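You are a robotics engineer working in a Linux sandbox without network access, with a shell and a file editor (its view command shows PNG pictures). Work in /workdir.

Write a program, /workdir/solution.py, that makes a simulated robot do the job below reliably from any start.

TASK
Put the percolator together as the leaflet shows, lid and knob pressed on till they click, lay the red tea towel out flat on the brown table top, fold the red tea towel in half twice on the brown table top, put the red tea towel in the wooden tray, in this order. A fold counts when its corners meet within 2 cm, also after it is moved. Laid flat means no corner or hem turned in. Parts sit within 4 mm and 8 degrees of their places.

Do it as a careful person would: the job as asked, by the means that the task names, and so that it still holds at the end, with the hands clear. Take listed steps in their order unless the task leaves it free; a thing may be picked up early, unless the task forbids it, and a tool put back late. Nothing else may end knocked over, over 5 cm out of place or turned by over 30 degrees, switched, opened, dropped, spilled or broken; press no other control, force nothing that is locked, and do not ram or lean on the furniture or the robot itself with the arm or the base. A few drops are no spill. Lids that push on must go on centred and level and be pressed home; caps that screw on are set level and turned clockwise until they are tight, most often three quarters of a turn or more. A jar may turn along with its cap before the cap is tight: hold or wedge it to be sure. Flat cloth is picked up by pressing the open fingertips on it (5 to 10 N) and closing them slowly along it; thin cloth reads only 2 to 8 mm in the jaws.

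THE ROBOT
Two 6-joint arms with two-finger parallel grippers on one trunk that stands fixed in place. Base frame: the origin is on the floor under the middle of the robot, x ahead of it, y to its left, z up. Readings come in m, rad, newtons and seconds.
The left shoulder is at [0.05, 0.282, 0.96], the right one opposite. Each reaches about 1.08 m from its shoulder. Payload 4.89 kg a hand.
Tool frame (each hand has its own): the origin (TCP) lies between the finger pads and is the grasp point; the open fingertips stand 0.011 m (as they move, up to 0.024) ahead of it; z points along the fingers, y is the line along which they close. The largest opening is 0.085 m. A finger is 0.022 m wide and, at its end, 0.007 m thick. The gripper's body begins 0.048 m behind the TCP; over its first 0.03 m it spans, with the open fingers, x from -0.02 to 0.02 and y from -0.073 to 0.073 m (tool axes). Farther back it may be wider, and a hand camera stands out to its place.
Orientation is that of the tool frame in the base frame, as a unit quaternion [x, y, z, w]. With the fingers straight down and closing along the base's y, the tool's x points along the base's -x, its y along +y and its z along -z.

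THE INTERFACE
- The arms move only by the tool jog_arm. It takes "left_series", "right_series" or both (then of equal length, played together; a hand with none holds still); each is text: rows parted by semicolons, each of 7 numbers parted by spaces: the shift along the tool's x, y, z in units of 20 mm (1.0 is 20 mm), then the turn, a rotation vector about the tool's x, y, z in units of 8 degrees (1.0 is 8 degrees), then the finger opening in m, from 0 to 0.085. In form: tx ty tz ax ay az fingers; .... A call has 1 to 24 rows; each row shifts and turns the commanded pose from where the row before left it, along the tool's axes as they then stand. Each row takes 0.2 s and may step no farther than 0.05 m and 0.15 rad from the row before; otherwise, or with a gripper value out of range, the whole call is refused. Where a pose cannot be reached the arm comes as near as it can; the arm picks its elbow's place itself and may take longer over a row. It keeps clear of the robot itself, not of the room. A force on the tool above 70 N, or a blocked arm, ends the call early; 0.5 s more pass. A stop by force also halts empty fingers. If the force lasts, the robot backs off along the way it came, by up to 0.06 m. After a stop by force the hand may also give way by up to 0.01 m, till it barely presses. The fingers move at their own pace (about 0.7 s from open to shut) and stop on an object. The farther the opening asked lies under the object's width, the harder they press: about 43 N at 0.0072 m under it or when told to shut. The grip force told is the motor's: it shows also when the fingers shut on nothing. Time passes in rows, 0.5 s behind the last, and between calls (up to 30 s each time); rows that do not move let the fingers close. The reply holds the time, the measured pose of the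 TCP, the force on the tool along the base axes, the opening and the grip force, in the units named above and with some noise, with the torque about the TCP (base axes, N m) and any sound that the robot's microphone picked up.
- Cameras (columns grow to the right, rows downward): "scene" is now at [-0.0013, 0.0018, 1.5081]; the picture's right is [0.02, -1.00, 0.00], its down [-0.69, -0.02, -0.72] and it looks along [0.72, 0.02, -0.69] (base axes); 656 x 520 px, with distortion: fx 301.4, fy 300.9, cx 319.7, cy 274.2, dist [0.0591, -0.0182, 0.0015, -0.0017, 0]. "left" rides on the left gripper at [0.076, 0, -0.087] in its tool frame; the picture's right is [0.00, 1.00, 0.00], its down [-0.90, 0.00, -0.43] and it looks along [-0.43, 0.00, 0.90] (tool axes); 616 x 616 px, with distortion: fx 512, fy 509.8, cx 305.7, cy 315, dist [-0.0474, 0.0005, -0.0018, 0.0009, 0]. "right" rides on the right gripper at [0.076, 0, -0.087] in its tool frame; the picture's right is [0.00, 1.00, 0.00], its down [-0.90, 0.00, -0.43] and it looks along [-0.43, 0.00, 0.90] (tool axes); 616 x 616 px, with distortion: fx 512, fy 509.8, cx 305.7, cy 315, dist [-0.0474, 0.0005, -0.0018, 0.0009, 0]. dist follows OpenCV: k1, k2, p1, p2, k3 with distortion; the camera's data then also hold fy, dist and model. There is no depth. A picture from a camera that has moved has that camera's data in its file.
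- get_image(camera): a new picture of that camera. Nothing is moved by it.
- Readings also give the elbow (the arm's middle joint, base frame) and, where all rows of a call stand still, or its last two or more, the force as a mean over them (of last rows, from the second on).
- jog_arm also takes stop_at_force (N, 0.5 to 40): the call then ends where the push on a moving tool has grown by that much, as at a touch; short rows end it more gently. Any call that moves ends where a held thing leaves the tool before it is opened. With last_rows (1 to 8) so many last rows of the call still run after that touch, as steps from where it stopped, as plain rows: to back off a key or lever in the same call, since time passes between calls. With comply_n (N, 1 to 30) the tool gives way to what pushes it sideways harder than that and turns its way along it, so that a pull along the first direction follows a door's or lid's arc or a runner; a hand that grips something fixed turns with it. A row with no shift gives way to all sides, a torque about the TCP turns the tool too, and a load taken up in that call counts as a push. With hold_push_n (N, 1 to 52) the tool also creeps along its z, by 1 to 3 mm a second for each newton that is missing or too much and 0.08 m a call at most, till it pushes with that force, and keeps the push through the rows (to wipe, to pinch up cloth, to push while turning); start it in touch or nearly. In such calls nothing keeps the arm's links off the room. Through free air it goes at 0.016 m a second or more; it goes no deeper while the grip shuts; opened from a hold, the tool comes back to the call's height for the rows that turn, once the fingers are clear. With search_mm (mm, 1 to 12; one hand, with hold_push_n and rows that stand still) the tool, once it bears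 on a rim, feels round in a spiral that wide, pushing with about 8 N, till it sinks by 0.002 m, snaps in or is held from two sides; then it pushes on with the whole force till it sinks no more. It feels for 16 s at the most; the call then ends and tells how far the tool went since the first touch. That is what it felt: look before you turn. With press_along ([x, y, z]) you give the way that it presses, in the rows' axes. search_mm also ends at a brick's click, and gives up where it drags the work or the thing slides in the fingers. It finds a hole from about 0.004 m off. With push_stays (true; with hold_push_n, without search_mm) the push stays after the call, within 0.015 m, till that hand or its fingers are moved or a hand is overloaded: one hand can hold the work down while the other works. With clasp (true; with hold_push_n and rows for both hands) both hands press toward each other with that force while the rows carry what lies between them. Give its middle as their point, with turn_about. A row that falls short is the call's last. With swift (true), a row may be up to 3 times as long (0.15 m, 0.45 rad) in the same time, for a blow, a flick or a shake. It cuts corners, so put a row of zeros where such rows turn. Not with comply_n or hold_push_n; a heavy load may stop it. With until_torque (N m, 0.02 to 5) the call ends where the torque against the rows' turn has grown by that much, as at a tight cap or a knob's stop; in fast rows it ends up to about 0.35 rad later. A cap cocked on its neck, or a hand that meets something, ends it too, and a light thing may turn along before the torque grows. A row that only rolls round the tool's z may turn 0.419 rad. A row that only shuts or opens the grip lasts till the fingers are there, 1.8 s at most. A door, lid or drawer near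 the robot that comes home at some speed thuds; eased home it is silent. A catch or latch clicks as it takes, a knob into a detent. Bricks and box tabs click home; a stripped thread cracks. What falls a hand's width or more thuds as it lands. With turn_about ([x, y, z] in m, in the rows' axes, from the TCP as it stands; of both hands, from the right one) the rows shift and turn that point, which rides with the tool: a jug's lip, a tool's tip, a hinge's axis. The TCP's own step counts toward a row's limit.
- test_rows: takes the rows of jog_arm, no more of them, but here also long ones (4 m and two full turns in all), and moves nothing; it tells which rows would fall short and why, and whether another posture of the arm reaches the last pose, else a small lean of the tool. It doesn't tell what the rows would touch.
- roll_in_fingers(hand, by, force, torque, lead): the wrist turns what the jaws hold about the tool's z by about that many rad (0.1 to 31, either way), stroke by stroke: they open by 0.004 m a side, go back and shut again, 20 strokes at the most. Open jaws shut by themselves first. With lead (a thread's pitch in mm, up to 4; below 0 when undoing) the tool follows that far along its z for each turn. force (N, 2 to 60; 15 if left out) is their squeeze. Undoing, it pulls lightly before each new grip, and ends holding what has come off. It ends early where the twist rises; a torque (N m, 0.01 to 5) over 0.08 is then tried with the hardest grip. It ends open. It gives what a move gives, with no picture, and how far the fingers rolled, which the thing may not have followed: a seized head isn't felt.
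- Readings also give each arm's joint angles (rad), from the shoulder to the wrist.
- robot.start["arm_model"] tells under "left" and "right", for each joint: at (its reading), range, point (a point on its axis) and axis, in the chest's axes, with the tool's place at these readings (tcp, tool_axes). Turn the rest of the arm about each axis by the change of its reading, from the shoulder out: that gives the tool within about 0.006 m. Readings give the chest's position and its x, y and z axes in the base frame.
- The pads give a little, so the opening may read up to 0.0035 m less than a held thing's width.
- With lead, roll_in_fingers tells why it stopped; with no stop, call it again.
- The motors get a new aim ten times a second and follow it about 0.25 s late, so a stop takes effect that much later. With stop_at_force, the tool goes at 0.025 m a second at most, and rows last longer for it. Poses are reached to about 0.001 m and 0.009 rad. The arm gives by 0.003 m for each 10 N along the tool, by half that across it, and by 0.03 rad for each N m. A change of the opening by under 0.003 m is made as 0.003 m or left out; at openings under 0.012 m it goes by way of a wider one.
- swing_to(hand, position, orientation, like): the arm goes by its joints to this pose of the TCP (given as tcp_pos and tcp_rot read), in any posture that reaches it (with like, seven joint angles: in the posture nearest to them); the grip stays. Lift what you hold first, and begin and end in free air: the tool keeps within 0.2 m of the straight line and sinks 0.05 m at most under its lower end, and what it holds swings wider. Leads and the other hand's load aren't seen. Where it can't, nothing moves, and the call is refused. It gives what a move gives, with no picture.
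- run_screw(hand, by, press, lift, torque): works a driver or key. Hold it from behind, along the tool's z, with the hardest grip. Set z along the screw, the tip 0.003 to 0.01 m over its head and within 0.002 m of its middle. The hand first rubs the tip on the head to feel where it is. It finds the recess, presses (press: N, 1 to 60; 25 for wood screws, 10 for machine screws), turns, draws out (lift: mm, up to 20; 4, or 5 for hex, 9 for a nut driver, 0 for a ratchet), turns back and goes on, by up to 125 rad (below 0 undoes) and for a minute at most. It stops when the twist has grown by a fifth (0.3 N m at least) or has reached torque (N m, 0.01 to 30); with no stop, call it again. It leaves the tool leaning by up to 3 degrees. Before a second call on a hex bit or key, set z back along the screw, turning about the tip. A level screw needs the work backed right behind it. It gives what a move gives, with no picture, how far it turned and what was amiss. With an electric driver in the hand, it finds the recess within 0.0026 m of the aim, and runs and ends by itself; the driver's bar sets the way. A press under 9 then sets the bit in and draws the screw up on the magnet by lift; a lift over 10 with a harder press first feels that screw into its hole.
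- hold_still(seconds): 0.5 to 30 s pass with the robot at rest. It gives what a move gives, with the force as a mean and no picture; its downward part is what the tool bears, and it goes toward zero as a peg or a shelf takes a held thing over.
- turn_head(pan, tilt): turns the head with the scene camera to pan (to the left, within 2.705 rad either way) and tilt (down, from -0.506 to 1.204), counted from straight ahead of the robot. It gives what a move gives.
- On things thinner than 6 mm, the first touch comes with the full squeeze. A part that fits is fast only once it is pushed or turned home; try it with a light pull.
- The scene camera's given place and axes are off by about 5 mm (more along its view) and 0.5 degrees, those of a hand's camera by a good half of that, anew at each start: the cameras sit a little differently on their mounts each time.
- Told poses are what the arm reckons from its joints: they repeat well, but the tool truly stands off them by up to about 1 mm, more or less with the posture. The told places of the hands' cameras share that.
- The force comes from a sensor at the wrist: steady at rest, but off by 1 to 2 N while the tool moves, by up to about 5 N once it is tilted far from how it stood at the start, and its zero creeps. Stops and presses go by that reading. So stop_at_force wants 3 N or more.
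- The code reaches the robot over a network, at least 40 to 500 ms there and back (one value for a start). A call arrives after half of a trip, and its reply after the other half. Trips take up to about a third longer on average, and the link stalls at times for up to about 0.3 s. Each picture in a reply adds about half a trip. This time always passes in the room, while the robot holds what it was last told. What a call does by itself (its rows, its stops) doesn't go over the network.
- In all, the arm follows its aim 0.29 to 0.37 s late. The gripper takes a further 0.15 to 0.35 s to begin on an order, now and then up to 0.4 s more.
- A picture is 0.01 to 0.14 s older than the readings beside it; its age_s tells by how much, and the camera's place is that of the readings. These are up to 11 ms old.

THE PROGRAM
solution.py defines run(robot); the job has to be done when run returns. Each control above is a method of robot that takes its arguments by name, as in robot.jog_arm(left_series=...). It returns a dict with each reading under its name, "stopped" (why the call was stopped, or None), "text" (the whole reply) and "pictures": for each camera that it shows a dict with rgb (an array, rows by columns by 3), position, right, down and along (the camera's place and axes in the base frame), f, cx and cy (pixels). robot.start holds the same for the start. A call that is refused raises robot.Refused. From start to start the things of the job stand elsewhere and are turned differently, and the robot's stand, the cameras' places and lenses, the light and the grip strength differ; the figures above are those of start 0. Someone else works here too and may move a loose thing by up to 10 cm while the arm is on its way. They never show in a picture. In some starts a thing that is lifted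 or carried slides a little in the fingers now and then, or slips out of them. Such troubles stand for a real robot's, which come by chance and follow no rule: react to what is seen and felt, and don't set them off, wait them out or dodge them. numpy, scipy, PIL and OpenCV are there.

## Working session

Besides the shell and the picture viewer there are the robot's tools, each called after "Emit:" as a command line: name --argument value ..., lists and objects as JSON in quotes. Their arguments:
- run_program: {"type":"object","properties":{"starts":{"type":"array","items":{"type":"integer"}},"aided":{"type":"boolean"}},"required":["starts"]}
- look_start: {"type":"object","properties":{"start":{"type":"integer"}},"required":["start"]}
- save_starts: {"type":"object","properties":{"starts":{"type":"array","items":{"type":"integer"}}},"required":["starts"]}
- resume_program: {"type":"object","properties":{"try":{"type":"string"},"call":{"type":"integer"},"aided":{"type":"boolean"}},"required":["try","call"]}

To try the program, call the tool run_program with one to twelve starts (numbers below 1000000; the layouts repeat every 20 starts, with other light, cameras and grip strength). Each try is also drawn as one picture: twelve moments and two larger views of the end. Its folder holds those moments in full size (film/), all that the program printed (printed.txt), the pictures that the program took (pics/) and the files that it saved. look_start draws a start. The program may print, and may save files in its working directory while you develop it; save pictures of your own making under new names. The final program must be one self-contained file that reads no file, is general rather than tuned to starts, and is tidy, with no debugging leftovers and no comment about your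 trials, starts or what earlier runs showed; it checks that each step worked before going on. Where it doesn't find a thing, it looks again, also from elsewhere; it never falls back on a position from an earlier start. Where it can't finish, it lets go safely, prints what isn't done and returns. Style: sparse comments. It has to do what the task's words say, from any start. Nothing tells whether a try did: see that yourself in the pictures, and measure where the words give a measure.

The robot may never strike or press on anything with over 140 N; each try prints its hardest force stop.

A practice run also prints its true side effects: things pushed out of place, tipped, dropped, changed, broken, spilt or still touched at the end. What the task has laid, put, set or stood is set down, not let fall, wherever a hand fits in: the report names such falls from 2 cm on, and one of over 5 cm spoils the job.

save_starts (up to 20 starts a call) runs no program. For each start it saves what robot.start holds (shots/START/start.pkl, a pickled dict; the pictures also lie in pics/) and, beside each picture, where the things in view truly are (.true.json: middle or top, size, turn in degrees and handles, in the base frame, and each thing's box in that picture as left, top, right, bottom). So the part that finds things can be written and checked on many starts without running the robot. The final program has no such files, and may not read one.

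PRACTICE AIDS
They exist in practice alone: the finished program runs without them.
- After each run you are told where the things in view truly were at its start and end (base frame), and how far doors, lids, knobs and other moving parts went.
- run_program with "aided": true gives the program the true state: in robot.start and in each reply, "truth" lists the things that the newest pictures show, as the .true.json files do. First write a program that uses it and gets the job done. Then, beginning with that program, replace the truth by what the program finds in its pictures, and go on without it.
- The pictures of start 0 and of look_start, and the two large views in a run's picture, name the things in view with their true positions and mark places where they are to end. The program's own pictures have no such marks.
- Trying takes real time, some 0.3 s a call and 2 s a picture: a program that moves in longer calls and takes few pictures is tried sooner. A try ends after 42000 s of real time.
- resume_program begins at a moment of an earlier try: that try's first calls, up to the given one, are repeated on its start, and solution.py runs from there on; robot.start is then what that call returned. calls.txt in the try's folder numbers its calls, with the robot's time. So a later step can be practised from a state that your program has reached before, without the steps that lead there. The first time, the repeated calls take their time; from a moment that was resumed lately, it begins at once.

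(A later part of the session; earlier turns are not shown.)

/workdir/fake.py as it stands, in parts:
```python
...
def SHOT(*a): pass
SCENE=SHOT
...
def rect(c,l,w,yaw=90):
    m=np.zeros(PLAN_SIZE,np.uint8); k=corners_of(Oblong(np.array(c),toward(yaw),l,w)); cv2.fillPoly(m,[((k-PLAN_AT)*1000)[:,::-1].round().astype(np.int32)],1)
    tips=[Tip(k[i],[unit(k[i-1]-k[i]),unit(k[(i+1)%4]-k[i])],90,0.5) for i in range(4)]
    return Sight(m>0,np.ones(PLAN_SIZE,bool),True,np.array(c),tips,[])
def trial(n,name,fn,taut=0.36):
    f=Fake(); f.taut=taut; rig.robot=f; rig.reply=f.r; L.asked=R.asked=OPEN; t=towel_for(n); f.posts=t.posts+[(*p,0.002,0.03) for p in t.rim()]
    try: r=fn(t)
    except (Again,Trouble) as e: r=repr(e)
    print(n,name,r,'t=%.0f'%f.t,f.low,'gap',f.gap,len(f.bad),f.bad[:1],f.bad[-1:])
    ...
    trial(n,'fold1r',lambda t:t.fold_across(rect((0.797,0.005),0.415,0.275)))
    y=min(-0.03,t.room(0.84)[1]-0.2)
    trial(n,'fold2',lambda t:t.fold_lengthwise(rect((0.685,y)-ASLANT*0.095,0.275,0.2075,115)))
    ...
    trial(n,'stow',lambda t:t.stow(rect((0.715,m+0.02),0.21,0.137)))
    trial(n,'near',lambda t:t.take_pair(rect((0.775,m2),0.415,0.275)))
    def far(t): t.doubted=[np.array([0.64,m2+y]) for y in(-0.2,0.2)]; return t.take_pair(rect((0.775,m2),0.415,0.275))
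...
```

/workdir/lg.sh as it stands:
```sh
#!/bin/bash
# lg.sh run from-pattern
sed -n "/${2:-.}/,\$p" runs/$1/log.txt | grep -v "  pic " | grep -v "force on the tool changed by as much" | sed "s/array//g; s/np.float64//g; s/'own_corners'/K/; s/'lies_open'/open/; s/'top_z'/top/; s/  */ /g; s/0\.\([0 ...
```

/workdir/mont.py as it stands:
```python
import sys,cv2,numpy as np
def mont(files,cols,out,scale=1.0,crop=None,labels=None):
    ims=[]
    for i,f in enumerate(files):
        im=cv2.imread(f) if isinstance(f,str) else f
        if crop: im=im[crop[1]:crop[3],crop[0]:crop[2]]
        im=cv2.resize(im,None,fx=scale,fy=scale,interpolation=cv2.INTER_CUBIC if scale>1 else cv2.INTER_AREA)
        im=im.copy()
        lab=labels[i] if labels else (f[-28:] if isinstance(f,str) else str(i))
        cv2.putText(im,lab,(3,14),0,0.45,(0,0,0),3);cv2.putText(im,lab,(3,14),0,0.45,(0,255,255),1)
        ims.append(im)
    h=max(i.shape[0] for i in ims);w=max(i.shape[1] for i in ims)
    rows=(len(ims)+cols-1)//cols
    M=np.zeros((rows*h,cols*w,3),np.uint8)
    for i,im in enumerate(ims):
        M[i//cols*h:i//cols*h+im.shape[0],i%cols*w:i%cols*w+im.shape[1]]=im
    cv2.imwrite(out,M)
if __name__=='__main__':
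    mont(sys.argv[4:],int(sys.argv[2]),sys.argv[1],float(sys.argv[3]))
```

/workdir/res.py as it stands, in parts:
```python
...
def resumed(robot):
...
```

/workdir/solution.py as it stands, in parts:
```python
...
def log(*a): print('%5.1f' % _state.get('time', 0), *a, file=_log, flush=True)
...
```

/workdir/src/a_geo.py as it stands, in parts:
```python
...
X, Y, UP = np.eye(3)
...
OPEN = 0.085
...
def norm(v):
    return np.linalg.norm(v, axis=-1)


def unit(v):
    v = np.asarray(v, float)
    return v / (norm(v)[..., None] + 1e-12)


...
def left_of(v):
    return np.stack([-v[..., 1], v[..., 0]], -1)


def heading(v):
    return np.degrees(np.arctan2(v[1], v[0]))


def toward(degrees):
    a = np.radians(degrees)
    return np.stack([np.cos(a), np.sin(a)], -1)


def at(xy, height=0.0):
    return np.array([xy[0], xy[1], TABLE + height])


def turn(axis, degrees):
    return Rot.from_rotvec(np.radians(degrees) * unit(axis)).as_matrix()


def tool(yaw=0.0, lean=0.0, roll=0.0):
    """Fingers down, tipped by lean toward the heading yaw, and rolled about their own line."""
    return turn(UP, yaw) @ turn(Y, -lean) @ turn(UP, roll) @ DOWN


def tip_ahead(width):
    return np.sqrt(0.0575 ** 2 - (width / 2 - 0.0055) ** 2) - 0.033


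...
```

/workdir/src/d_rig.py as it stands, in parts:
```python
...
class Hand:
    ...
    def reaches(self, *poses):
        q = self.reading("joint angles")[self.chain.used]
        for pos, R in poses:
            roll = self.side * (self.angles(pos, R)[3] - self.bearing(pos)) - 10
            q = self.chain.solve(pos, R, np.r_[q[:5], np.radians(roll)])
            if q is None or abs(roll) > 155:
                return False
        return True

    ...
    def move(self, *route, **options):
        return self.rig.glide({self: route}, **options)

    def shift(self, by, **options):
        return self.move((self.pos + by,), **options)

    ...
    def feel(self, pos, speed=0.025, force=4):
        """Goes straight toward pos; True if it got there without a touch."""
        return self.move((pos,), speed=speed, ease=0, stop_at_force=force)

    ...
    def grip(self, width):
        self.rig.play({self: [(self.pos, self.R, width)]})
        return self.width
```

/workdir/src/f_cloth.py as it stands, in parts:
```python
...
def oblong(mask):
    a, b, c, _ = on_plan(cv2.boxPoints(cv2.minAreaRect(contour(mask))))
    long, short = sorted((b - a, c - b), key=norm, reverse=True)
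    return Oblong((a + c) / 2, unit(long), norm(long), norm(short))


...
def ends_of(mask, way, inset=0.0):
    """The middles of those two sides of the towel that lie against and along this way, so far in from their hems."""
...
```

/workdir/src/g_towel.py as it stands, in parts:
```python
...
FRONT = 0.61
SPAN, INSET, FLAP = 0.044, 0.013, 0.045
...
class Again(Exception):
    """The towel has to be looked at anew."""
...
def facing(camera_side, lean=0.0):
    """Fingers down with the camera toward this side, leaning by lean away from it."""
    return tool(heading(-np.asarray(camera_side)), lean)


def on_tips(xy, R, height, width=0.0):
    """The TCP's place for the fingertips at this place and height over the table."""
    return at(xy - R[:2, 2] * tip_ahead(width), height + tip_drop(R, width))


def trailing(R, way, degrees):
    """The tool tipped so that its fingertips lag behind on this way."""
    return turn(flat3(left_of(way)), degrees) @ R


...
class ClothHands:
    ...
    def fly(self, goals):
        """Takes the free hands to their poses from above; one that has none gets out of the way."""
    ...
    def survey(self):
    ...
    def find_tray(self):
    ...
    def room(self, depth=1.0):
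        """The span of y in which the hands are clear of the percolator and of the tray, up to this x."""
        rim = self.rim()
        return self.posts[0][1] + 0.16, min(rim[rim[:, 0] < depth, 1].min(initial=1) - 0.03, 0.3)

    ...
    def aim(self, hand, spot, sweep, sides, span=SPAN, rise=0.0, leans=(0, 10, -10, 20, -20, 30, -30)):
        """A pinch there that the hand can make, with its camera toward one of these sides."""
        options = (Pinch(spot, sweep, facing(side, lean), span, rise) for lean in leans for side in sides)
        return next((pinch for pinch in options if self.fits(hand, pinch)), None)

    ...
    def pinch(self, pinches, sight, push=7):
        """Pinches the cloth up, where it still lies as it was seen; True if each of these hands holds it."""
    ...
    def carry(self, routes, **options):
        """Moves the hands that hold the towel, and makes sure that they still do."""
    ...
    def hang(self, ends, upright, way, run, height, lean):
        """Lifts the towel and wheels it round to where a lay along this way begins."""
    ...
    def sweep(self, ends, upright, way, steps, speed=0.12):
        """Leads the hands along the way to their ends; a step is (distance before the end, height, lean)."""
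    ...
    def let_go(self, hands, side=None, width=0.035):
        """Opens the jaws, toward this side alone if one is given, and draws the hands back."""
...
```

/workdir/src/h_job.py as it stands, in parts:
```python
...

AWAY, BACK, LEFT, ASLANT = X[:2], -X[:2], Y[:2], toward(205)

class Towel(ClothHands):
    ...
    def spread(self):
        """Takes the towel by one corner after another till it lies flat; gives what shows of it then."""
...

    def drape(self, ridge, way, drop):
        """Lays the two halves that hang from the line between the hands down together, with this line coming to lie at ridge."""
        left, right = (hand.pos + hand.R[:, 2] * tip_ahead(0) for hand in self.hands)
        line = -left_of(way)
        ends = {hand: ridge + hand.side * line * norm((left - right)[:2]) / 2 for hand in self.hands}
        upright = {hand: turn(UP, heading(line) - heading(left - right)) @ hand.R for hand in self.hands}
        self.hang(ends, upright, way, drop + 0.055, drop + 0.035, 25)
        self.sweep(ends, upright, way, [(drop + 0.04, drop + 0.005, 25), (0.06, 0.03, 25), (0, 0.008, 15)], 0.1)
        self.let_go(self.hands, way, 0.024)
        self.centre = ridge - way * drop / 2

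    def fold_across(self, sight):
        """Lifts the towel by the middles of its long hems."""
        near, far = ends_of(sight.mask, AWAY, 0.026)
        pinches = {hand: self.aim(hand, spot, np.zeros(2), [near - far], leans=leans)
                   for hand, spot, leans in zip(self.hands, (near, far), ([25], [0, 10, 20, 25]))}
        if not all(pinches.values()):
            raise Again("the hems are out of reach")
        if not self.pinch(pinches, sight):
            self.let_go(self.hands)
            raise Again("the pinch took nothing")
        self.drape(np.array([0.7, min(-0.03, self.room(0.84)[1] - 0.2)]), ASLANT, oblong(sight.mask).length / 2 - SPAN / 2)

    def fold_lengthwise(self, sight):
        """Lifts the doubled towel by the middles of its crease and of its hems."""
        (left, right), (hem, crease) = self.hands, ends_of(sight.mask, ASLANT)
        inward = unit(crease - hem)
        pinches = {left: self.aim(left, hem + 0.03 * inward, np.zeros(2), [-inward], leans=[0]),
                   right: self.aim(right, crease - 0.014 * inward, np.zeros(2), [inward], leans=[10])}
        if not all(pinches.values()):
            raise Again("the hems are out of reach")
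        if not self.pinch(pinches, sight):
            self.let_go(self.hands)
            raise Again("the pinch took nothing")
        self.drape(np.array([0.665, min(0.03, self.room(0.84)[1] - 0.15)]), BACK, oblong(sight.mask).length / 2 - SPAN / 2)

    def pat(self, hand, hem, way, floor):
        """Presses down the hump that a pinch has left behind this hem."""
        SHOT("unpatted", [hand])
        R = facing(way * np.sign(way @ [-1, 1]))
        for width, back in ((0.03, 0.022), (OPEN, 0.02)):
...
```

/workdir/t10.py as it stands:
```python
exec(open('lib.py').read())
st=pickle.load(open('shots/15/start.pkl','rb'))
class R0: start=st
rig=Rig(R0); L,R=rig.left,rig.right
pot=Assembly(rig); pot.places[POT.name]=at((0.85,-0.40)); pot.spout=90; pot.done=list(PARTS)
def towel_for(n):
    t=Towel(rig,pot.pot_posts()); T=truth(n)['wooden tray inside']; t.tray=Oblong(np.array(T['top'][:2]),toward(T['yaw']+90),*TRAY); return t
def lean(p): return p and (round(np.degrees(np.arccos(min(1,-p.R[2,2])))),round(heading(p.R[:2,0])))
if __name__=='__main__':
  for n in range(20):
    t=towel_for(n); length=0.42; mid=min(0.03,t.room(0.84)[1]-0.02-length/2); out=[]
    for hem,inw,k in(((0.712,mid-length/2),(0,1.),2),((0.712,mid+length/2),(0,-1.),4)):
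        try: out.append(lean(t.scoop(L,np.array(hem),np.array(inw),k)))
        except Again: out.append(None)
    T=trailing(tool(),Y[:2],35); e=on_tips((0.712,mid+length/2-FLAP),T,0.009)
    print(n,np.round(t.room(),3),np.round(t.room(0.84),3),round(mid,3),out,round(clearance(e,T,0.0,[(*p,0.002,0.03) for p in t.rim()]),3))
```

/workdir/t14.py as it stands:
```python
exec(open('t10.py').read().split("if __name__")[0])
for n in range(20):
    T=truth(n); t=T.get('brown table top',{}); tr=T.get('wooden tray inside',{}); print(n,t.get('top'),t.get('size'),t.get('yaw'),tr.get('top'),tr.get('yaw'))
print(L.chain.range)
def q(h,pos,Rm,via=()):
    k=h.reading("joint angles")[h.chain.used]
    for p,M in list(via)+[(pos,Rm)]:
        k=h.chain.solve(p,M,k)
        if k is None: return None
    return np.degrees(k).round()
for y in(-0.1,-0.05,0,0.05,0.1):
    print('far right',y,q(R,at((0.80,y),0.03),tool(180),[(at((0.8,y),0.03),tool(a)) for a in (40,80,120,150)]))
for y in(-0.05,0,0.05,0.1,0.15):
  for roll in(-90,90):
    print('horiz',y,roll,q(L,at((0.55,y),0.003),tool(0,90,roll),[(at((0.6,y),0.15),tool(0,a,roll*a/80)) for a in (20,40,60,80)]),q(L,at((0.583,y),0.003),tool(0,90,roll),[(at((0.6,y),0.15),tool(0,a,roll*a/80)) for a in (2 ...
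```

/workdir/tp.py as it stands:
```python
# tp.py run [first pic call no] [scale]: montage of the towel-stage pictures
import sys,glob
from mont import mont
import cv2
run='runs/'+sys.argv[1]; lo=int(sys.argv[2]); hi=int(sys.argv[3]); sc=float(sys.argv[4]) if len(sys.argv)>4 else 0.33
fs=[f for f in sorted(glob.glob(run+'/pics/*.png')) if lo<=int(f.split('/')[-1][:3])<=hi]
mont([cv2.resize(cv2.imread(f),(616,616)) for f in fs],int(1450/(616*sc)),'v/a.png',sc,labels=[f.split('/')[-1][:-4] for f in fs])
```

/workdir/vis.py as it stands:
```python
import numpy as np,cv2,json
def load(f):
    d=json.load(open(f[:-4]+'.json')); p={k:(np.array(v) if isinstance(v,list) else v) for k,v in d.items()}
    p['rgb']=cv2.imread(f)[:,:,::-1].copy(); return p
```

```bash
cd /workdir && sed -i "s/t=T\['brown table top'\]; tr=T\['wooden tray inside'\]; print(n,t\['top'\],t\['size'\],t\['yaw'\],tr\['top'\],tr\['yaw'\])/t=T.get('brown table top',{}); tr=T.get('wooden tray inside',{}); print(n,t.get('top'),t.get('size'),t.get('yaw'),tr.get('top'),tr.get('yaw'))/" t14.py && python3 t14.py
```

```text
0 [0.91, 0.1, 0.74] [1.34, 0.6] -90.0 [0.839, 0.455, 0.744] -89.0
1 [0.91, 0.1, 0.74] [1.34, 0.6] -90.0 [0.926, 0.482, 0.744] -87.0
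2 None None None [0.845, 0.449, 0.744] -118.0
3 None None None [0.886, 0.357, 0.744] -92.0
4 [0.91, 0.1, 0.74] [1.34, 0.6] -90.0 [0.914, 0.404, 0.744] -111.0
5 None None None [0.859, 0.425, 0.744] -59.0
6 [0.91, 0.1, 0.74] [1.34, 0.6] -90.0 [0.938, 0.494, 0.744] -115.0
7 [0.91, 0.1, 0.74] [1.34, 0.6] -90.0 [0.851, 0.428, 0.744] -120.0
8 [0.91, 0.1, 0.74] [1.34, 0.6] -90.0 [0.937, 0.469, 0.744] -72.0
9 [0.91, 0.1, 0.74] [1.34, 0.6] -90.0 [0.867, 0.333, 0.744] -89.0
10 [0.91, 0.1, 0.74] [1.34, 0.6] -90.0 [0.936, 0.412, 0.744] -119.0
11 None None None [0.825, 0.487, 0.744] -70.0
12 [0.91, 0.1, 0.74] [1.34, 0.6] -90.0 [0.938, 0.429, 0.744] -63.0
13 [0.91, 0.2, 0.74] [1.34, 0.6] -90.0 [0.823, 0.461, 0.744] -115.0
14 [0.91, 0.15, 0.74] [1.34, 0.6] -90.0 [0.841, 0.376, 0.744] -98.0
15 [0.91, 0.1, 0.74] [1.34, 0.6] -90.0 [0.802, 0.432, 0.744] -86.0
16 [0.91, 0.1, 0.74] [1.34, 0.6] -90.0 [0.894, 0.363, 0.744] -64.0
17 [0.91, 0.1, 0.74] [1.34, 0.6] -90.0 [0.823, 0.402, 0.744] -91.0
18 [0.91, 0.1, 0.74] [1.34, 0.6] -90.0 [0.835, 0.462, 0.744] -103.0
19 [0.91, 0.15, 0.74] [1.34, 0.6] -90.0 [0.9, 0.527, 0.744] -69.0
[[-2.9671  2.9671]
 [-1.6581  1.9548]
 [ 0.0349  2.8623]
 [-1.1519  4.7648]
 [-2.9671  2.9671]
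 [-3.0543  3.0543]]
far right -0.1 [  14.   56.   63.  119.   90. -166.]
far right -0.05 [  17.   59.   57.  116.   90. -163.]
far right 0 [  21.   62.   50.  112.   90. -159.]
far right 0.05 [  24.   67.   40.  107.   90. -156.]
far right 0.1 [  27.   74.   26.  100.   90. -153.]
horiz -0.05 -90 [ 48.  81.  85. 256. 138. -90.] [ 45.  82.  82. 254. 135. -90.]
horiz -0.05 90 [ 48.  81.  85. 256. 138.  90.] [ 45.  82.  82. 254. 135.  90.]
horiz 0 -90 [ 44.  80.  92. 263. 134. -90.] [ 41.  81.  89. 260. 131. -90.]
horiz 0 90 [ 44.  80.  92. 263. 134.  90.] [ 41.  81.  89. 260. 131.  90.]
horiz 0.05 -90 [ 39.  80.  99. 269. 129. -90.] [ 36.  80.  96. 266. 126. -90.]
horiz 0.05 90 [ 39.  80.  99. 269. 129.  90.] [ 36.  80.  96. 266. 126.  90.]
horiz 0.1 -90 None None
horiz 0.1 90 None None
horiz 0.15 -90 None None
horiz 0.15 90 None None
```

```bash
cd /workdir && ./lg.sh 028_start55 . 330 | head -40; ./lg.sh 025_start55 . 330 | head -16; cat lib.py
```

```text
359.7 sight True [.766 .009] [([.728, -0.16], 89, (0.67)), ([.801, .182], 89, (0.66)), ([.616, .091], 101, (0.08)), ([.918, -.075], 95, (-0.03))] {K: [[.913, -.074, .741], [.795, .176, .741], [.798, .181, .742], [.912, -.067, .743]], open: 0.51, top: .752}
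366.0 moved? 0.0 0.1 0.34 11595 3135
366.0 moved? 0.0 0.08 0.33 9701 5704
368.8 over [(([.832, .040, .768]), 43.6, ([-1., -0., 0.])), (([ .681 , -.029, .769 ]), 44.4, ([-0., -0., 0.]))] {K: [[.913, -.074, .741], [.795, .176, .741], [.798, .181, .742], [.912, -.067, .743]], open: 0.52, top: .752} MEET [ 6 7 270 273 276 280]
380.9 shut [(([.833 , .041, .767 ]), 3.6, ([-2., 1., 8.])), (([ .682, -.029, .766]), 3.2, ([-1., -1., 8.]))] {K: [[.912, -.056, .741], [.806, .161, .741], [.809, .165, .742], [.909, -.044, .742]], open: 0.45, top: .765} MEET [ 5 12 229 232 242 244]
382.9 lifted [(([.832, .041, .772]), 3.6, ([-1., 0., 0.])), (([ .681, -.030, .772]), 3.2, ([ 0., 1., -0.]))] {K: [[.912, -.056, .741], [.806, .161, .741], [.809, .164, .743], [.909, -.045, .742]], open: 0.46, top: 0.77} MEET [ 5 11 230 232 242 243]
388.6 hung [(([.829, .111, .919]), 3.6), (([ .828, -.055, .920]), 3.2)] {K: [[.839, .134, .773], [.839, .138, .776], [.817, 0.14, .782], [.858, .139, .789]], open: 0.09, top: .914} MEET [ 5 23 23 25 25 42]
392.6 down [(([.658, .111, .773]), 4.0, ([ 0., -0., 1.])), (([ .658, -.054, .774]), 3.2, ([2., 1., 3.]))] {K: [[.789, 0.14, .741], [.784, .138, .741], [.768, .142, .741], [.784, 0.14, .745]], open: 0.25, top: .769} MEET [ 4 5 6 16 17 21]
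395.1 opened [(([.646, .111, .770]), 24.0, ([ 0., -0., -1.])), (([ .647, -.054, .769]), 24.4, ([ 0., 0., -0.]))] {K: [[0.79, .139, .741], [.785, .138, .741], [0.77, .142, .741], [.782, 0.14, .745]], open: 0.26, top: .761} MEET [ 5 5 9 13 16 20]
401.9 sight True [.721 .037] [([0.65, .138], 94, (0.73)), ([.792, -.067], 87, (0.63)), ([.652, -.064], 96, (0.54)), ([.793, .139], 97, (0.35))] {K: [[0.79, .139, .741], [.785, .138, .741], [0.77, .142, .741], [.782, 0.14, .746]], open: 0.26, top: .763}
405.8 moved? 0.0 0.1 0.35 13395 1415
408.3 over [(([.722, .123, .768]), 52.4, ([-0., -0., 1.]))] {K: [[0.79, .139, .741], [.785, .138, .741], [0.77, .142, .741], [.782, 0.14, .746]], open: 0.26, top: .762} MEET [ 5 6 9 13 16 20]
413.9 level [(2.8)] [(0.3)]
421.2 shut [(([.723 , .105, .766]), 12.4, ([ 1., 5., 15.]))] {K: [[.784, .125, .764], [0.77, .128, .743], [.748, .126, .744], [.774, .119, .771]], open: 0.25, top: .781} MEET [14 22 25 30 38 41]
423.1 lifted [(([.721 , .103, .772]), 12.4, ([-0., -1., -0.]))] {K: [[.783, .122, 0.77], [0.77, .125, .749], [.748, .124, .754], [.773, .116, .777]], open: 0.25, top: .783} MEET [14 23 25 30 35 39]
429.3 hung [(([.900, .438, .990]), 10.8)] {K: [[0.79, .467, .769], [.814, 0.41, .745], [.902, .459, 0.82], [.863, .464, 0.99]], open: 0.16, top: .996} 
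434.4 down [(([.745, .427, .780]), 10.8, ([-0., 0., 1.]))] {K: [[.778, .457, .758], [.816, .408, .745], [.851, .471, .783], [.719, .427, .771]], open: 0.19, top: .835} 
436.7 opened [(([.724, .425, .784]), 45.6, ([-0., 1., 1.]))] {K: [[.779, .458, .759], [.816, .408, .745], [.854, .469, .782], [.711, .424, .747]], open: 0.2, top: .832} 
439.0 unpatted [(([.734, .425, .838]), 45.6, ([-0., 0., 1.]))] {K: [[.779, .458, .759], [.816, .408, .745], [.854, .469, .782], [.711, .424, .747]], open: 0.2, top: .832} 
447.5 patted [(([.719, .426, .805 ]), 29.6, ([-0., -0., -0.]))] {K: [[.779, .458, .759], [.816, .408, .745], [.854, 0.47, .782], [.711, .422, .747]], open: 0.21, top: .832} 
454.0 patted [(([.717, .426, .791 ]), 85.2, ([-0., 1., -0.]))] {K: [[.779, .458, .759], [.816, .408, .745], [.854, 0.47, .782], [.711, .422, .747]], open: 0.21, top: .831} 
457.1 end [(([.702 , .431, 1.0994]), 85.2, ([ 0., -1., -0.]))] {K: [[.779, .458, .759], [.816, .408, .745], [.854, 0.47, .782], [.711, .422, .747]], open: 0.21, top: .831} 
309.9 sight True [.797 .002] [([.656, .214], 82, (0.53)), ([.923, .212], 94, (0.49)), ([.663, -0.2], 98, (0.32)), ([.938, -.204], 82, (0.28))] {K: [[.931, -.201, .752], [.663, -0.2, .742], [.656, .212, .741], [.922, 0.21, .741]], open: 0.98, top: .752}
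314.0 moved? 0.0 0.08 0.36 11609 4245
314.0 moved? 0.0 0.09 0.37 11887 4353
316.8 over [(([.681, .003 , .769]), 44.0, ([-0., -1., -0.])), (([.901, .004, .769 ]), 44.4, ([ 0., 0., -0.]))] {K: [[.931, -.201, .752], [.663, -0.2, .742], [.656, .212, .741], [.922, 0.21, .741]], open: 0.98, top: .752} 
334.5 shut [(([.682, .003, .768]), 2.4, ([1., 0., 8.])), (([.902, .003, .767]), 3.2, ([ 1., -0., 8.]))] {K: [[.939, -0.18, .749], [.666, -.185, .742], [.654, .194, .741], [.925, .195, .741]], open: 0.9, top: .761} 
337.1 lifted [(([.681, .003, .772]), 2.4, ([ 0., -1., -2.])), (([.902, .003, .771]), 2.0, ([ 0., 0., -0.]))] {K: [[.939, -0.18, 0.75], [.666, -.185, .742], [.654, .194, .741], [.925, .195, .741]], open: 0.91, top: .762} 
343.1 hung [(([.847, .177, .989]), 2.0), (([ .940, -.022, .990]), 2.0)] {K: [[.968, -.048, .779], [.846, 0.19, .773], [0.85, .203, .775], [.981, -0.03, .781]], open: 0.08, top: .981} MEET [ 14 22 258 267 268 277]
348.0 down [(([.629, .076, .774]), 2.0, ([ 0., -2., 0.])), (([ .722 , -.123 , .772]), 2.0, ([ 1., 0., -1.]))] {K: [[.914, -.073, .741], [.794, .177, .741], [.797, .182, .742], [.913, -.066, .743]], open: 0.5, top: .765} MEET [ 6 7 271 274 277 281]
350.5 opened [(([.618, .071, .771]), 24.4, ([ 1., -2., -2.])), (([ .711, -.127, .770]), 24.0, ([ 1., 0., -1.]))] {K: [[.913, -.074, .741], [.795, .176, .741], [.798, .181, .742], [.912, -.067, .743]], open: 0.51, top: .752} MEET [ 6 7 270 273 276 280]
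357.1 sight True [.766 .009] [([.728, -.159], 90, (0.71)), ([0.8, .182], 88, (0.61)), ([.616, .089], 99, (0.44)), ([.917, -.076], 95, (0.01))] {K: [[.913, -.074, .741], [.795, .176, .741], [.798, .181, .742], [.912, -.067, .743]], open: 0.51, top: .752}
361.5 moved? 0.0 0.1 0.35 14521 1498
361.5 moved? 0.0 0.07 0.33 10765 4044
364.3 over [(([.842, .045, .768]), 52.0, ([-0., 0., 1.])), (([ .682, -.029, .769]), 44.4, ([0., 0., 0.]))] {K: [[.913, -.074, .741], [.795, .176, .741], [.798, .181, .742], [.912, -.067, .743]], open: 0.52, top: .751} MEET [ 6 7 270 273 276 280]
370.4 level [(1.9), (-0.1)] [(0.5), (2.9)]
378.8 shut [(([.824, .037, .765]), 2.8, ([ 2., 2., 15.])), (([ .682, -.027, .767]), 4.4, ([ 1., 4., 19.]))] {K: [[.894, -.057, .742], [.793, .161, .741], [.793, .166, .742], [.892, -.056, .744]], open: 0.42, top: .765} MEET [ 3 5 239 240 243 245]
380.9 lifted [(([.822, .037, .771]), 2.8, ([-1., 0., 1.])), (([ .681, -.030, .771]), 4.0, ([ 0., 0., -0.]))] {K: [[.894, -.055, .741], [0.79, .161, .741], [0.79, .166, .742], [.892, -.054, .743]], open: 0.43, top: .772} MEET [ 3 5 238 240 242 244]
import glob,pickle,time,sys,os,json
for f in sorted(glob.glob('/workdir/src/[a-y]_*.py')): exec(compile(open(f).read(),f,'exec'))
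def log(*a): pass
from vis import load; from mont import mont; from truthlib import truth
np.set_printoptions(precision=4, suppress=True, linewidth=170)
def dots(im,uv,s,col=(0,0,255),r=1):
    for p in uv.reshape(-1,2): cv2.circle(im,tuple(((p+.5)*s-.5).round().astype(int)),r,col,-1)
```

```bash
cd /workdir && rm -rf src_old8 && cp -r src src_old8 && python3 - <<'E'
import re
p='src/h_job.py'; s=open(p).read()
i=s.index('    def drape(self'); 
new='''    def drape(self, ridge, way, drop):
        """Lays the two halves that hang from the line between the hands down together, with this line coming to lie at ridge."""
        left, right = (hand.pos + hand.R[:, 2] * tip_ahead(0) for hand in self.hands)
        line = left_of(way) * np.sign(left_of(way) @ [-1, 1])
        ends = {hand: ridge + hand.side * line * norm((left - right)[:2]) / 2 for hand in self.hands}
        upright = {hand: turn(UP, (heading(line) - heading(left - right))) @ hand.R for hand in self.hands}
        self.hang(ends, upright, way, drop + 0.085, drop + 0.035, 25)
        self.sweep(ends, upright, way, [(drop + 0.07, drop + 0.005, 25), (drop + 0.015, drop - 0.025, 25), (0.05, 0.03, 20), (0, 0.008, 10)], 0.1)
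        self.let_go(self.hands, way, 0.024)
        self.centre = ridge - way * drop / 2

    def lift_middle(self, sight, insets, sides, leans):
        """Pinches the towel at the middles of its near and its far side."""
        near, far = ends_of(sight.mask, AWAY)
        line = unit(far - near)
        pinches = {hand: self.aim(hand, spot, np.zeros(2), [side * line], leans=lean)
                   for hand, spot, side, lean in zip(self.hands, (near + insets[0] * line, far - insets[1] * line), sides, leans)}
        if not all(pinches.values()):
            raise Again("the hems are out of reach")
        if not self.pinch(pinches, sight):
            self.let_go(self.hands)
            raise Again("the pinch took nothing")
        return oblong(sight.mask).length / 2 - SPAN / 2

    def fold_across(self, sight):
        drop = self.lift_middle(sight, (0.026, 0.026), (-1, -1), ([25], [0, 10, 20, 25]))
        self.drape(np.array([FRONT + 0.062 + drop, min(-0.03, self.room(0.9)[1] - 0.2)]), ASLANT, drop)

    def fold_lengthwise(self, sight):
        drop = self.lift_middle(sight, (0.03, 0.014), (-1, 1), ([12], [0]))
        self.drape(np.array([FRONT + 0.012 + oblong(sight.mask).width / 2 + 0.008, -0.1]), RIGHT, drop)

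    def overhang(self, sight):
        """Shoves the folded towel toward the robot till its open end stands out over the table's edge."""
        hand, (hems, crease) = self.rig.right, ends_of(sight.mask, AWAY)
        R = facing(BACK)
        self.fly({hand: (on_tips(crease + AWAY * 0.025, R, 0.03, 0.07), R, 0.07)})
        hand.feel(on_tips(crease + AWAY * 0.025, R, -0.004, 0.07))
        hand.shift(UP * 0.0025, speed=0.03)
        SHOT("behind", [hand])
        hand.shift(X * (FRONT - OVERHANG - hems[0] - 0.014), speed=0.025)
        SHOT("shoved", [hand])
        hand.move((hand.pos + X * 0.01,), (hand.pos + [0.01, 0, 0.05],), speed=0.08)

    def stow(self, sight):
        """Takes the folded towel by the end where its corners meet and lays it in the tray."""
        hand, length, (hems, _) = self.rig.left, oblong(sight.mask).length, ends_of(sight.mask, AWAY)
        way, upright = -self.tray.along * np.sign(self.tray.along[0]), facing(LEFT)
        flat, steep = trailing(upright, BACK, 85), trailing(upright, BACK, 50)
        grasp = at((FRONT - 0.005 - tip_ahead(0), hems[1] + 0.012), 0.005)
        self.fly({hand: (grasp + [-0.05, 0, 0.1], steep, 0.06)})
        hand.move((grasp - X * 0.06 + UP * 0.02, flat), (grasp - X * 0.05,), speed=0.12)
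        SHOT("before", [hand])
        hand.feel(grasp)
        SHOT("round", [hand])
        hand.grip(0)
        SHOT("gripped", [hand])
        self.holders = [hand]
        drop = length - 0.025
        self.carry({hand: [(grasp + [0.005, 0, 0.04],), (grasp + [0.08, 0, 0.17], steep), (grasp + [0.13, 0, drop + 0.06], trailing(upright, BACK, 30))]}, speed=0.1)
        SCENE("raised", [hand])
        ends = {hand: self.tray.centre + way * (length / 2 - 0.035)}
        upright = {hand: facing(-left_of(way))}
        self.hang(ends, upright, way, drop + 0.01, drop + 0.06, 30)
        self.sweep(ends, upright, way, [(drop + 0.01, drop + 0.01, 30), (0.5 * drop, 0.6 * drop, 30), (0.03, 0.045, 25), (0, 0.016, 20)], 0.08)
        self.let_go([hand], width=0.025)
        self.fly({hand: (at((min(self.tray.centre[0] - 0.1, 0.76), self.tray.centre[1]), 0.36), tool(0, 8), OPEN)})
        SHOT("end", [hand])

    def run(self):
        self.find_tray()
        self.fold_across(self.spread())
        self.fold_lengthwise(self.survey())
        self.overhang(self.survey())
        self.stow(self.survey())
'''
s=s[:i]+new
s=s.replace("AWAY, BACK, LEFT, ASLANT = X[:2], -X[:2], Y[:2], toward(205)","AWAY, BACK, LEFT, RIGHT, ASLANT = X[:2], -X[:2], Y[:2], -Y[:2], toward(-12)\nOVERHANG = 0.032")
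open(p,'w').write(s)
p='src/d_rig.py'; s=open(p).read(); s=s.replace('abs(roll) > 155','abs(roll) > 168'); open(p,'w').write(s)
p='fake.py'; s=open(p).read()
i=s.index("    y=min(-0.03,t.room(0.84)"); j=s.index("    trial(n,'near'")
s=s[:i]+'''    y=min(-0.03,t.room(0.9)[1]-0.2)
    trial(n,'fold2',lambda t:t.fold_lengthwise(rect((0.857,y)-ASLANT*0.095,0.275,0.2075,78)))
    trial(n,'fold2s',lambda t:t.fold_lengthwise(rect((0.825,y)-ASLANT*0.08,0.25,0.175,78)))
    trial(n,'shove',lambda t:t.overhang(rect((0.73,-0.04),0.21,0.137,0)))
    trial(n,'stow',lambda t:t.stow(rect((0.683,-0.04),0.21,0.137,0)))
    trial(n,'stows',lambda t:t.stow(rect((0.666,-0.04),0.175,0.125,0)))
    if len(sys.argv)>3: continue
'''+s[j:]
open(p,'w').write(s)
E
python3 fake.py 15 16 9 19
```

```text
15 fold1 None t=24 (0.115, 'left', [0.871, 0.096, 0.782], 84) gap (0.088, 48, 36, 4) 18 [('left', [0.854, 0.099, 0.791], 30)] [('right', [0.862, -0.135, 0.825], 14)]
15 fold1s None t=23 (0.124, 'left', [0.834, 0.083, 0.783], 84) gap (0.065, 48, 36, 4) 0 [] []
15 fold1r None t=24 (0.117, 'left', [0.87, 0.093, 0.782], 84) gap (0.037, 47, 36, 4) 30 [('left', [0.853, 0.096, 0.79], 30)] [('right', [0.864, -0.119, 0.823], 22)]
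15 fold2 None t=23 (0.104, 'right', [0.816, -0.126, 0.825], 0) gap (0.035, 48, 36, 21) 0 [] []
15 fold2s None t=22 (0.116, 'right', [0.784, -0.126, 0.825], 0) gap (0.012, 48, 38, 19) 0 [] []
15 shove None t=12 (0.195, 'right', [0.838, -0.04, 0.755], 180) gap (0.416, 13, 36, 12) 0 [] []
15 stow None t=30 (0.02, 'left', [0.724, 0.427, 0.781], 94) gap (0.295, 48, 5, 14) 0 [] []
15 stows None t=29 (0.033, 'left', [0.741, 0.428, 0.781], 94) gap (0.298, 48, 5, 14) 0 [] []
16 fold1 None t=24 (0.048, 'left', [0.887, 0.089, 0.774], 83) gap (0.082, 48, 36, 4) 18 [('left', [0.853, 0.096, 0.79], 30)] [('right', [0.862, -0.132, 0.825], 14)]
16 fold1s None t=23 (0.045, 'left', [0.852, 0.079, 0.774], 83) gap (0.063, 48, 36, 4) 0 [] []
16 fold1r None t=24 (0.048, 'left', [0.887, 0.089, 0.774], 83) gap (0.037, 47, 36, 4) 30 [('left', [0.853, 0.096, 0.79], 30)] [('right', [0.864, -0.119, 0.823], 22)]
16 fold2 None t=23 (0.104, 'right', [0.816, -0.126, 0.825], 0) gap (0.035, 48, 36, 21) 0 [] []
16 fold2s None t=22 (0.116, 'right', [0.784, -0.126, 0.825], 0) gap (0.012, 48, 38, 19) 0 [] []
16 shove None t=12 (0.169, 'right', [0.804, -0.04, 0.755], 180) gap (0.416, 13, 36, 12) 0 [] []
16 stow None t=30 (0.02, 'left', [0.824, 0.329, 0.781], 116) gap (0.295, 48, 5, 14) 0 [] []
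16 stows None t=29 (0.033, 'left', [0.839, 0.336, 0.781], 116) gap (0.298, 48, 5, 14) 0 [] []
9 fold1 None t=24 (0.037, 'left', [0.898, 0.087, 0.772], 83) gap (0.082, 48, 36, 4) 18 [('left', [0.853, 0.096, 0.79], 30)] [('right', [0.862, -0.132, 0.825], 14)]
9 fold1s None t=23 (0.043, 'left', [0.852, 0.079, 0.774], 83) gap (0.064, 48, 36, 4) 0 [] []
9 fold1r None t=24 (0.037, 'left', [0.898, 0.087, 0.772], 83) gap (0.037, 47, 36, 4) 30 [('left', [0.853, 0.096, 0.79], 30)] [('right', [0.864, -0.119, 0.823], 22)]
9 fold2 None t=23 (0.104, 'right', [0.816, -0.126, 0.825], 0) gap (0.035, 48, 36, 21) 0 [] []
9 fold2s None t=22 (0.116, 'right', [0.784, -0.126, 0.825], 0) gap (0.012, 48, 38, 19) 0 [] []
9 shove None t=12 (0.19, 'right', [0.804, -0.04, 0.755], 180) gap (0.416, 13, 36, 12) 0 [] []
9 stow None t=30 (0.02, 'left', [0.789, 0.332, 0.781], 91) gap (0.295, 48, 5, 14) 0 [] []
9 stows None t=29 (0.033, 'left', [0.806, 0.332, 0.781], 91) gap (0.298, 48, 5, 14) 0 [] []
19 fold1 None t=24 (0.138, 'right', [0.848, -0.141, 0.772], 80) gap (0.088, 48, 36, 4) 18 [('left', [0.854, 0.099, 0.791], 30)] [('right', [0.862, -0.135, 0.825], 14)]
19 fold1s None t=23 (0.15, 'right', [0.817, -0.128, 0.772], 80) gap (0.065, 48, 36, 4) 0 [] []
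19 fold1r None t=24 (0.153, 'right', [0.851, -0.135, 0.772], 82) gap (0.037, 47, 36, 4) 30 [('left', [0.853, 0.096, 0.79], 30)] [('right', [0.864, -0.119, 0.823], 22)]
19 fold2 None t=23 (0.104, 'right', [0.816, -0.126, 0.825], 0) gap (0.035, 48, 36, 21) 0 [] []
19 fold2s None t=22 (0.116, 'right', [0.784, -0.126, 0.825], 0) gap (0.012, 48, 38, 19) 0 [] []
19 shove None t=12 (0.195, 'right', [0.838, -0.04, 0.755], 180) gap (0.416, 13, 36, 12) 0 [] []
19 stow None t=32 (0.02, 'left', [0.827, 0.499, 0.781], 111) gap (0.295, 48, 5, 14) 0 [] []
19 stows None t=31 (0.033, 'left', [0.843, 0.505, 0.781], 111) gap (0.298, 48, 5, 14) 0 [] []
```

```bash
cd /workdir && python3 - <<'E'
p='src/h_job.py'; s=open(p).read()
s=s.replace("(drop + 0.015, drop - 0.025, 25), (0.05, 0.03, 20), (0, 0.008, 10)]","(drop + 0.015, drop - 0.025, 20), (0.05, 0.03, 5), (0, 0.008, 0)]")
s=s.replace("([12], [0])","([20], [0])")
open(p,'w').write(s)
E
python3 fake.py 15 16 9 19 | grep fold; grep -n "" runs/017_start55/calls.txt | tail -3 | cut -c1-200; cat dev/x1.py
```

```text
15 fold1 None t=24 (0.111, 'left', [0.85, 0.1, 0.789], 80) gap (0.088, 48, 36, 4) 0 [] []
15 fold1s None t=23 (0.12, 'left', [0.813, 0.087, 0.79], 80) gap (0.065, 48, 36, 4) 0 [] []
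15 fold1r None t=24 (0.113, 'left', [0.849, 0.097, 0.789], 80) gap (0.037, 47, 36, 4) 0 [] []
15 fold2 None t=23 (0.127, 'right', [0.816, -0.112, 0.772], 0) gap (0.06, 48, 36, 20) 0 [] []
15 fold2s None t=22 (0.136, 'right', [0.784, -0.112, 0.772], 0) gap (0.035, 48, 36, 21) 0 [] []
16 fold1 None t=24 (0.042, 'left', [0.883, 0.09, 0.773], 78) gap (0.082, 48, 36, 4) 0 [] []
16 fold1s None t=23 (0.04, 'left', [0.848, 0.08, 0.773], 78) gap (0.063, 48, 36, 4) 0 [] []
16 fold1r None t=24 (0.042, 'left', [0.883, 0.09, 0.773], 78) gap (0.037, 47, 36, 4) 0 [] []
16 fold2 None t=23 (0.127, 'right', [0.816, -0.112, 0.772], 0) gap (0.06, 48, 36, 20) 0 [] []
16 fold2s None t=22 (0.136, 'right', [0.784, -0.112, 0.772], 0) gap (0.035, 48, 36, 21) 0 [] []
9 fold1 None t=24 (0.037, 'left', [0.883, 0.09, 0.773], 78) gap (0.082, 48, 36, 4) 0 [] []
9 fold1s None t=23 (0.041, 'left', [0.848, 0.08, 0.773], 78) gap (0.064, 48, 36, 4) 0 [] []
9 fold1r None t=24 (0.037, 'left', [0.883, 0.09, 0.773], 78) gap (0.037, 47, 36, 4) 0 [] []
9 fold2 None t=23 (0.127, 'right', [0.816, -0.112, 0.772], 0) gap (0.06, 48, 36, 20) 0 [] []
9 fold2s None t=22 (0.136, 'right', [0.784, -0.112, 0.772], 0) gap (0.035, 48, 36, 21) 0 [] []
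19 fold1 None t=24 (0.142, 'right', [0.844, -0.141, 0.773], 78) gap (0.088, 48, 36, 4) 0 [] []
19 fold1s None t=23 (0.157, 'right', [0.816, -0.128, 0.773], 78) gap (0.065, 48, 36, 4) 0 [] []
19 fold1r None t=24 (0.153, 'right', [0.848, -0.134, 0.773], 78) gap (0.037, 47, 36, 4) 0 [] []
19 fold2 None t=23 (0.127, 'right', [0.816, -0.112, 0.772], 0) gap (0.06, 48, 36, 20) 0 [] []
19 fold2s None t=22 (0.136, 'right', [0.784, -0.112, 0.772], 0) gap (0.035, 48, 36, 21) 0 [] []
226:226 389.6 s jog_arm
227:227 391.4 s jog_arm
228:228 391.5 s get_image
def run(robot):
    rig,pot,towel=resumed(robot)
    for _ in range(2):
        sight=towel.survey(); log('FLAT',bool(towel.flat_corners(sight)))
        pair=towel.pairs(sight._replace(tips=TRUE_TIPS(sight.tips)))
        if not pair or len(towel.pinch(pair[0]))<2: return
        towel.lay(*pair[1:])
    sight=towel.survey(); log('FLAT',bool(towel.flat_corners(sight)))
```

```bash
cd /workdir && cat > dev/x4.py <<'E'
def run(robot):
    rig, pot, towel = resumed(robot)
    towel.centre=np.array([0.77,0.01])
    try:
        for step in (towel.fold_across, towel.fold_lengthwise, towel.overhang, towel.stow):
            step(towel.survey())
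    except Again as e: log('AGAIN', e)
E
python3 res.py 010_start55 dev/x4.py && python3 -c "import ast;ast.parse(open('solution.py').read())"
```

```text
(no output)
```

Emit:
resume_program --try "017_start55" --call 169 --aided true

```text
start 55: the program ran to its end; ended at 423 s after 55 calls; force stops 0; side effects: none; picture: runs/029_start55/film.png
truly, at the start (base frame, m): percolator pot middle [0.802, -0.204, 0.802], turned 174.0 degrees; pump stem middle [0.657, 0.053, 0.798], turned -151.0 degrees; grounds basket middle [0.888, -0.45, 0.759], turned -70.0 degrees; spreader disc middle [0.685, -0.053, 0.747], turned 28.0 degrees; percolator lid middle [0.725, -0.394, 0.754], turned 33.0 degrees; lid knob middle [0.671, -0.207, 0.753], turned -172.0 degrees; red tea towel middle [0.901, 0.158, 0.759], its own corners [[0.801, 0.152, 0.741], [0.894, 0.202, 0.741], [1.053, 0.233, 0.741], [0.909, 0.085, 0.741]], 28% lying open; brown table top top [0.91, 0.1, 0.74], turned -90.0 degrees; wooden tray inside top [0.802, 0.432, 0.744], turned -86.0 degrees
truly, at the end (base frame, m): percolator pot middle [0.802, -0.459, 0.802], turned 173.0 degrees; percolator lid middle [0.804, -0.46, 0.873], turned 46.0 degrees; lid knob middle [0.804, -0.46, 0.89], turned -177.0 degrees; red tea towel middle [0.726, -0.047, 0.745], its own corners [[0.624, 0.007, 0.741], [0.622, 0.007, 0.753], [0.635, 0.034, 0.744], [0.641, 0.031, 0.741]], 27% lying open; brown table top top [0.91, 0.1, 0.74], turned -90.0 degrees; wooden tray inside top [0.802, 0.432, 0.744], turned -86.0 degrees; wooden tray middle [0.802, 0.432, 0.755], turned -86.0 degrees
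```

```bash
cd /workdir && ./lg.sh 029_start55 . 330; ls runs/029_start55/pics; python3 tp.py 029_start55 0 999 0.4
```

```text
309.9 sight True [.797 .002] [([.923, .212], 92, (0.63)), ([.656, .214], 82, (0.51)), ([.663, -0.2], 99, (0.27)), ([0.94, -.204], 75, (-0.4))] {K: [[.931, -.201, .752], [.663, -0.2, .742], [.656, .212, .741], [.922, 0.21, .741]], open: 0.98, top: .752}
313.9 moved? 0.0 0.08 0.35 11603 4255
313.9 moved? 0.0 0.08 0.35 11869 4362
316.6 over [(([.680, .002, .769]), 44.0, ([-0., -1., -0.])), (([.900, .004, .769]), 44.4, ([1., 0., 0.]))] {K: [[.931, -.201, .752], [.663, -0.2, .742], [.656, .212, .741], [.922, 0.21, .741]], open: 0.98, top: .752} 
347.0 shut [(([.682, .003, .767]), 2.4, ([ 2., -0., 6.])), (([.903, .004, .766]), 3.2, ([-1., -1., 8.]))] {K: [[.937, -0.18, .749], [.663, -.181, .742], [.654, .194, .741], [.926, .196, .741]], open: 0.9, top: 0.76} 
349.6 lifted [(([.682, .003, .773]), 2.4, ([ 1., -0., -2.])), (([.902, .004, .771]), 2.0, ([ 1., 0., -0.]))] {K: [[.937, -0.18, .749], [.664, -.181, .742], [.654, .194, .741], [.926, .195, .741]], open: 0.9, top: .763} 
356.8 hung [(([.627, .141, .989]), 2.0), (([ .582, -.074, .990]), 2.0)] {K: [[.551, -.105, .784], [.591, .157, .778], [.627, .163, .776], [.568, -.098, .777]], open: 0.11, top: .982} MEET [ 20 37 256 265 268 279]
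361.8 down [(([.885 , .086, .773]), 2.4, ([-1., -1., 3.])), (([ .841, -.128, .777]), 2.4, ([0., 0., 4.]))] {K: [[.653, -.131, 0.75], [0.7, .139, .745], [.717, .145, .742], [.664, -.122, .746]], open: 0.49, top: .769} MEET [ 15 18 263 272 274 283]
364.4 opened [(([.897, .083, .772]), 24.0, ([-1., -0., 1.])), (([ .852, -.131 , .775 ]), 24.0, ([ 0., 0., -1.]))] {K: [[.656, -.131, .751], [.701, .139, .745], [.716, .145, .742], [.664, -.122, .746]], open: 0.51, top: .759} MEET [ 13 16 264 272 274 283]
371.6 sight True [ .781 -.012] [([.865, -.167], 88, (0.77)), ([.912, 0.1], 89, (0.66)), ([.656, -.133], 89, (0.56)), ([0.7, .133], 127, (-2.0)), ([.721, .144], 137, (-2.42))] {K: [[.656, -.131, .751], [.701, .138, .745], [.716, .145, .742], [.664, -.122, .746]], open: 0.51, top: .759}
378.1 moved? 0.0 0.08 0.35 11940 3778
378.1 moved? 0.06 0.07 0.31 8445 6097
380.9 over [(([.697, .003, .769]), 44.8, ([-0., -1., -0.])), (([ .874, -.029, .767]), 44.0, ([0., 0., 0.]))] {K: [[.656, -.131, .751], [.701, .138, .745], [.716, .145, .742], [.664, -.122, .746]], open: 0.51, top: .758} MEET [ 13 17 263 272 273 283]
392.8 shut [(([.700, .003, .767]), 5.6, ([ 1., -2., 8.])), (([ .874, -.030, .766]), 2.8, ([1., 1., 6.]))] {K: [[.656, -.108, .751], [.698, .118, .744], [.706, .126, .741], [.662, -.099, .745]], open: 0.45, top: .766} MEET [ 12 12 220 229 230 239]
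395.4 lifted [(([.699, .004, .772]), 2.4, ([ 1., -0., -1.])), (([ .874, -.031, .771]), 2.8, ([-0., 0., -0.]))] {K: [[.655, -.109, 0.75], [.694, .105, .748], [.704, .124, .742], [.661, -.101, .745]], open: 0.44, top: .771} MEET [ 11 22 209 218 229 238]
400.3 hung [(([.646, .095 , .920]), 2.0), (([.824, .094, .919]), 2.8)] {K: [[.629, .084, .781], [0.62, .131, 0.8], [.636, .127, .764], [.639, .112, .766]], open: 0.08, top: .916} MEET [15 33 40 43 47 51]
404.4 down [(([ .646 , -.099, .777 ]), 2.4, ([0., 2., 5.])), (([ .824, -.100, .772]), 2.8, ([0., 1., 1.]))] {K: [[.624, .007, .741], [.621, .003, .751], [.635, .034, .744], [.641, .031, .741]], open: 0.24, top: .773} MEET [ 7 11 29 29 35 36]
406.9 opened [(([ .645, -.111, .773]), 24.0, ([-0., 1., -1.])), (([ .824, -.111, .771]), 24.4, ([0., 1., 0.]))] {K: [[.624, .007, .741], [.622, .007, .753], [.635, .034, .744], [.641, .031, .741]], open: 0.27, top: .769} MEET [ 7 12 29 29 31 33]
411.3 !! 51 ['left hand out of reach, approached as far as the arm can: row 5 (row 5: the arm would meet the other arm; short by .006 m and 0.0 rad)', 'right hand out of reach, approached as far as the arm can: row 5 (row 5: the arm would meet the other arm; short by .005 m and 0.14 rad)']
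422.8 AGAIN the way was blocked
207_left.json
207_left.png
208_right.json
208_right.png
210_left.json
210_left.png
211_right.json
211_right.png
213_left.json
213_left.png
214_right.json
214_right.png
217_left.json
217_left.png
218_right.json
218_right.png
220_left.json
220_left.png
221_right.json
221_right.png
224_scene.json
224_scene.png
226_left.json
226_left.png
227_right.json
227_right.png
229_left.json
229_left.png
230_right.json
230_right.png
233_left.json
233_left.png
234_right.json
234_right.png
237_left.json
237_left.png
238_right.json
238_right.png
240_left.json
240_left.png
241_right.json
241_right.png
243_left.json
243_left.png
244_right.json
244_right.png
246_left.json
246_left.png
247_right.json
247_right.png
251_scene.json
251_scene.png
253_left.json
253_left.png
254_right.json
254_right.png
256_left.json
256_left.png
257_right.json
257_right.png
```

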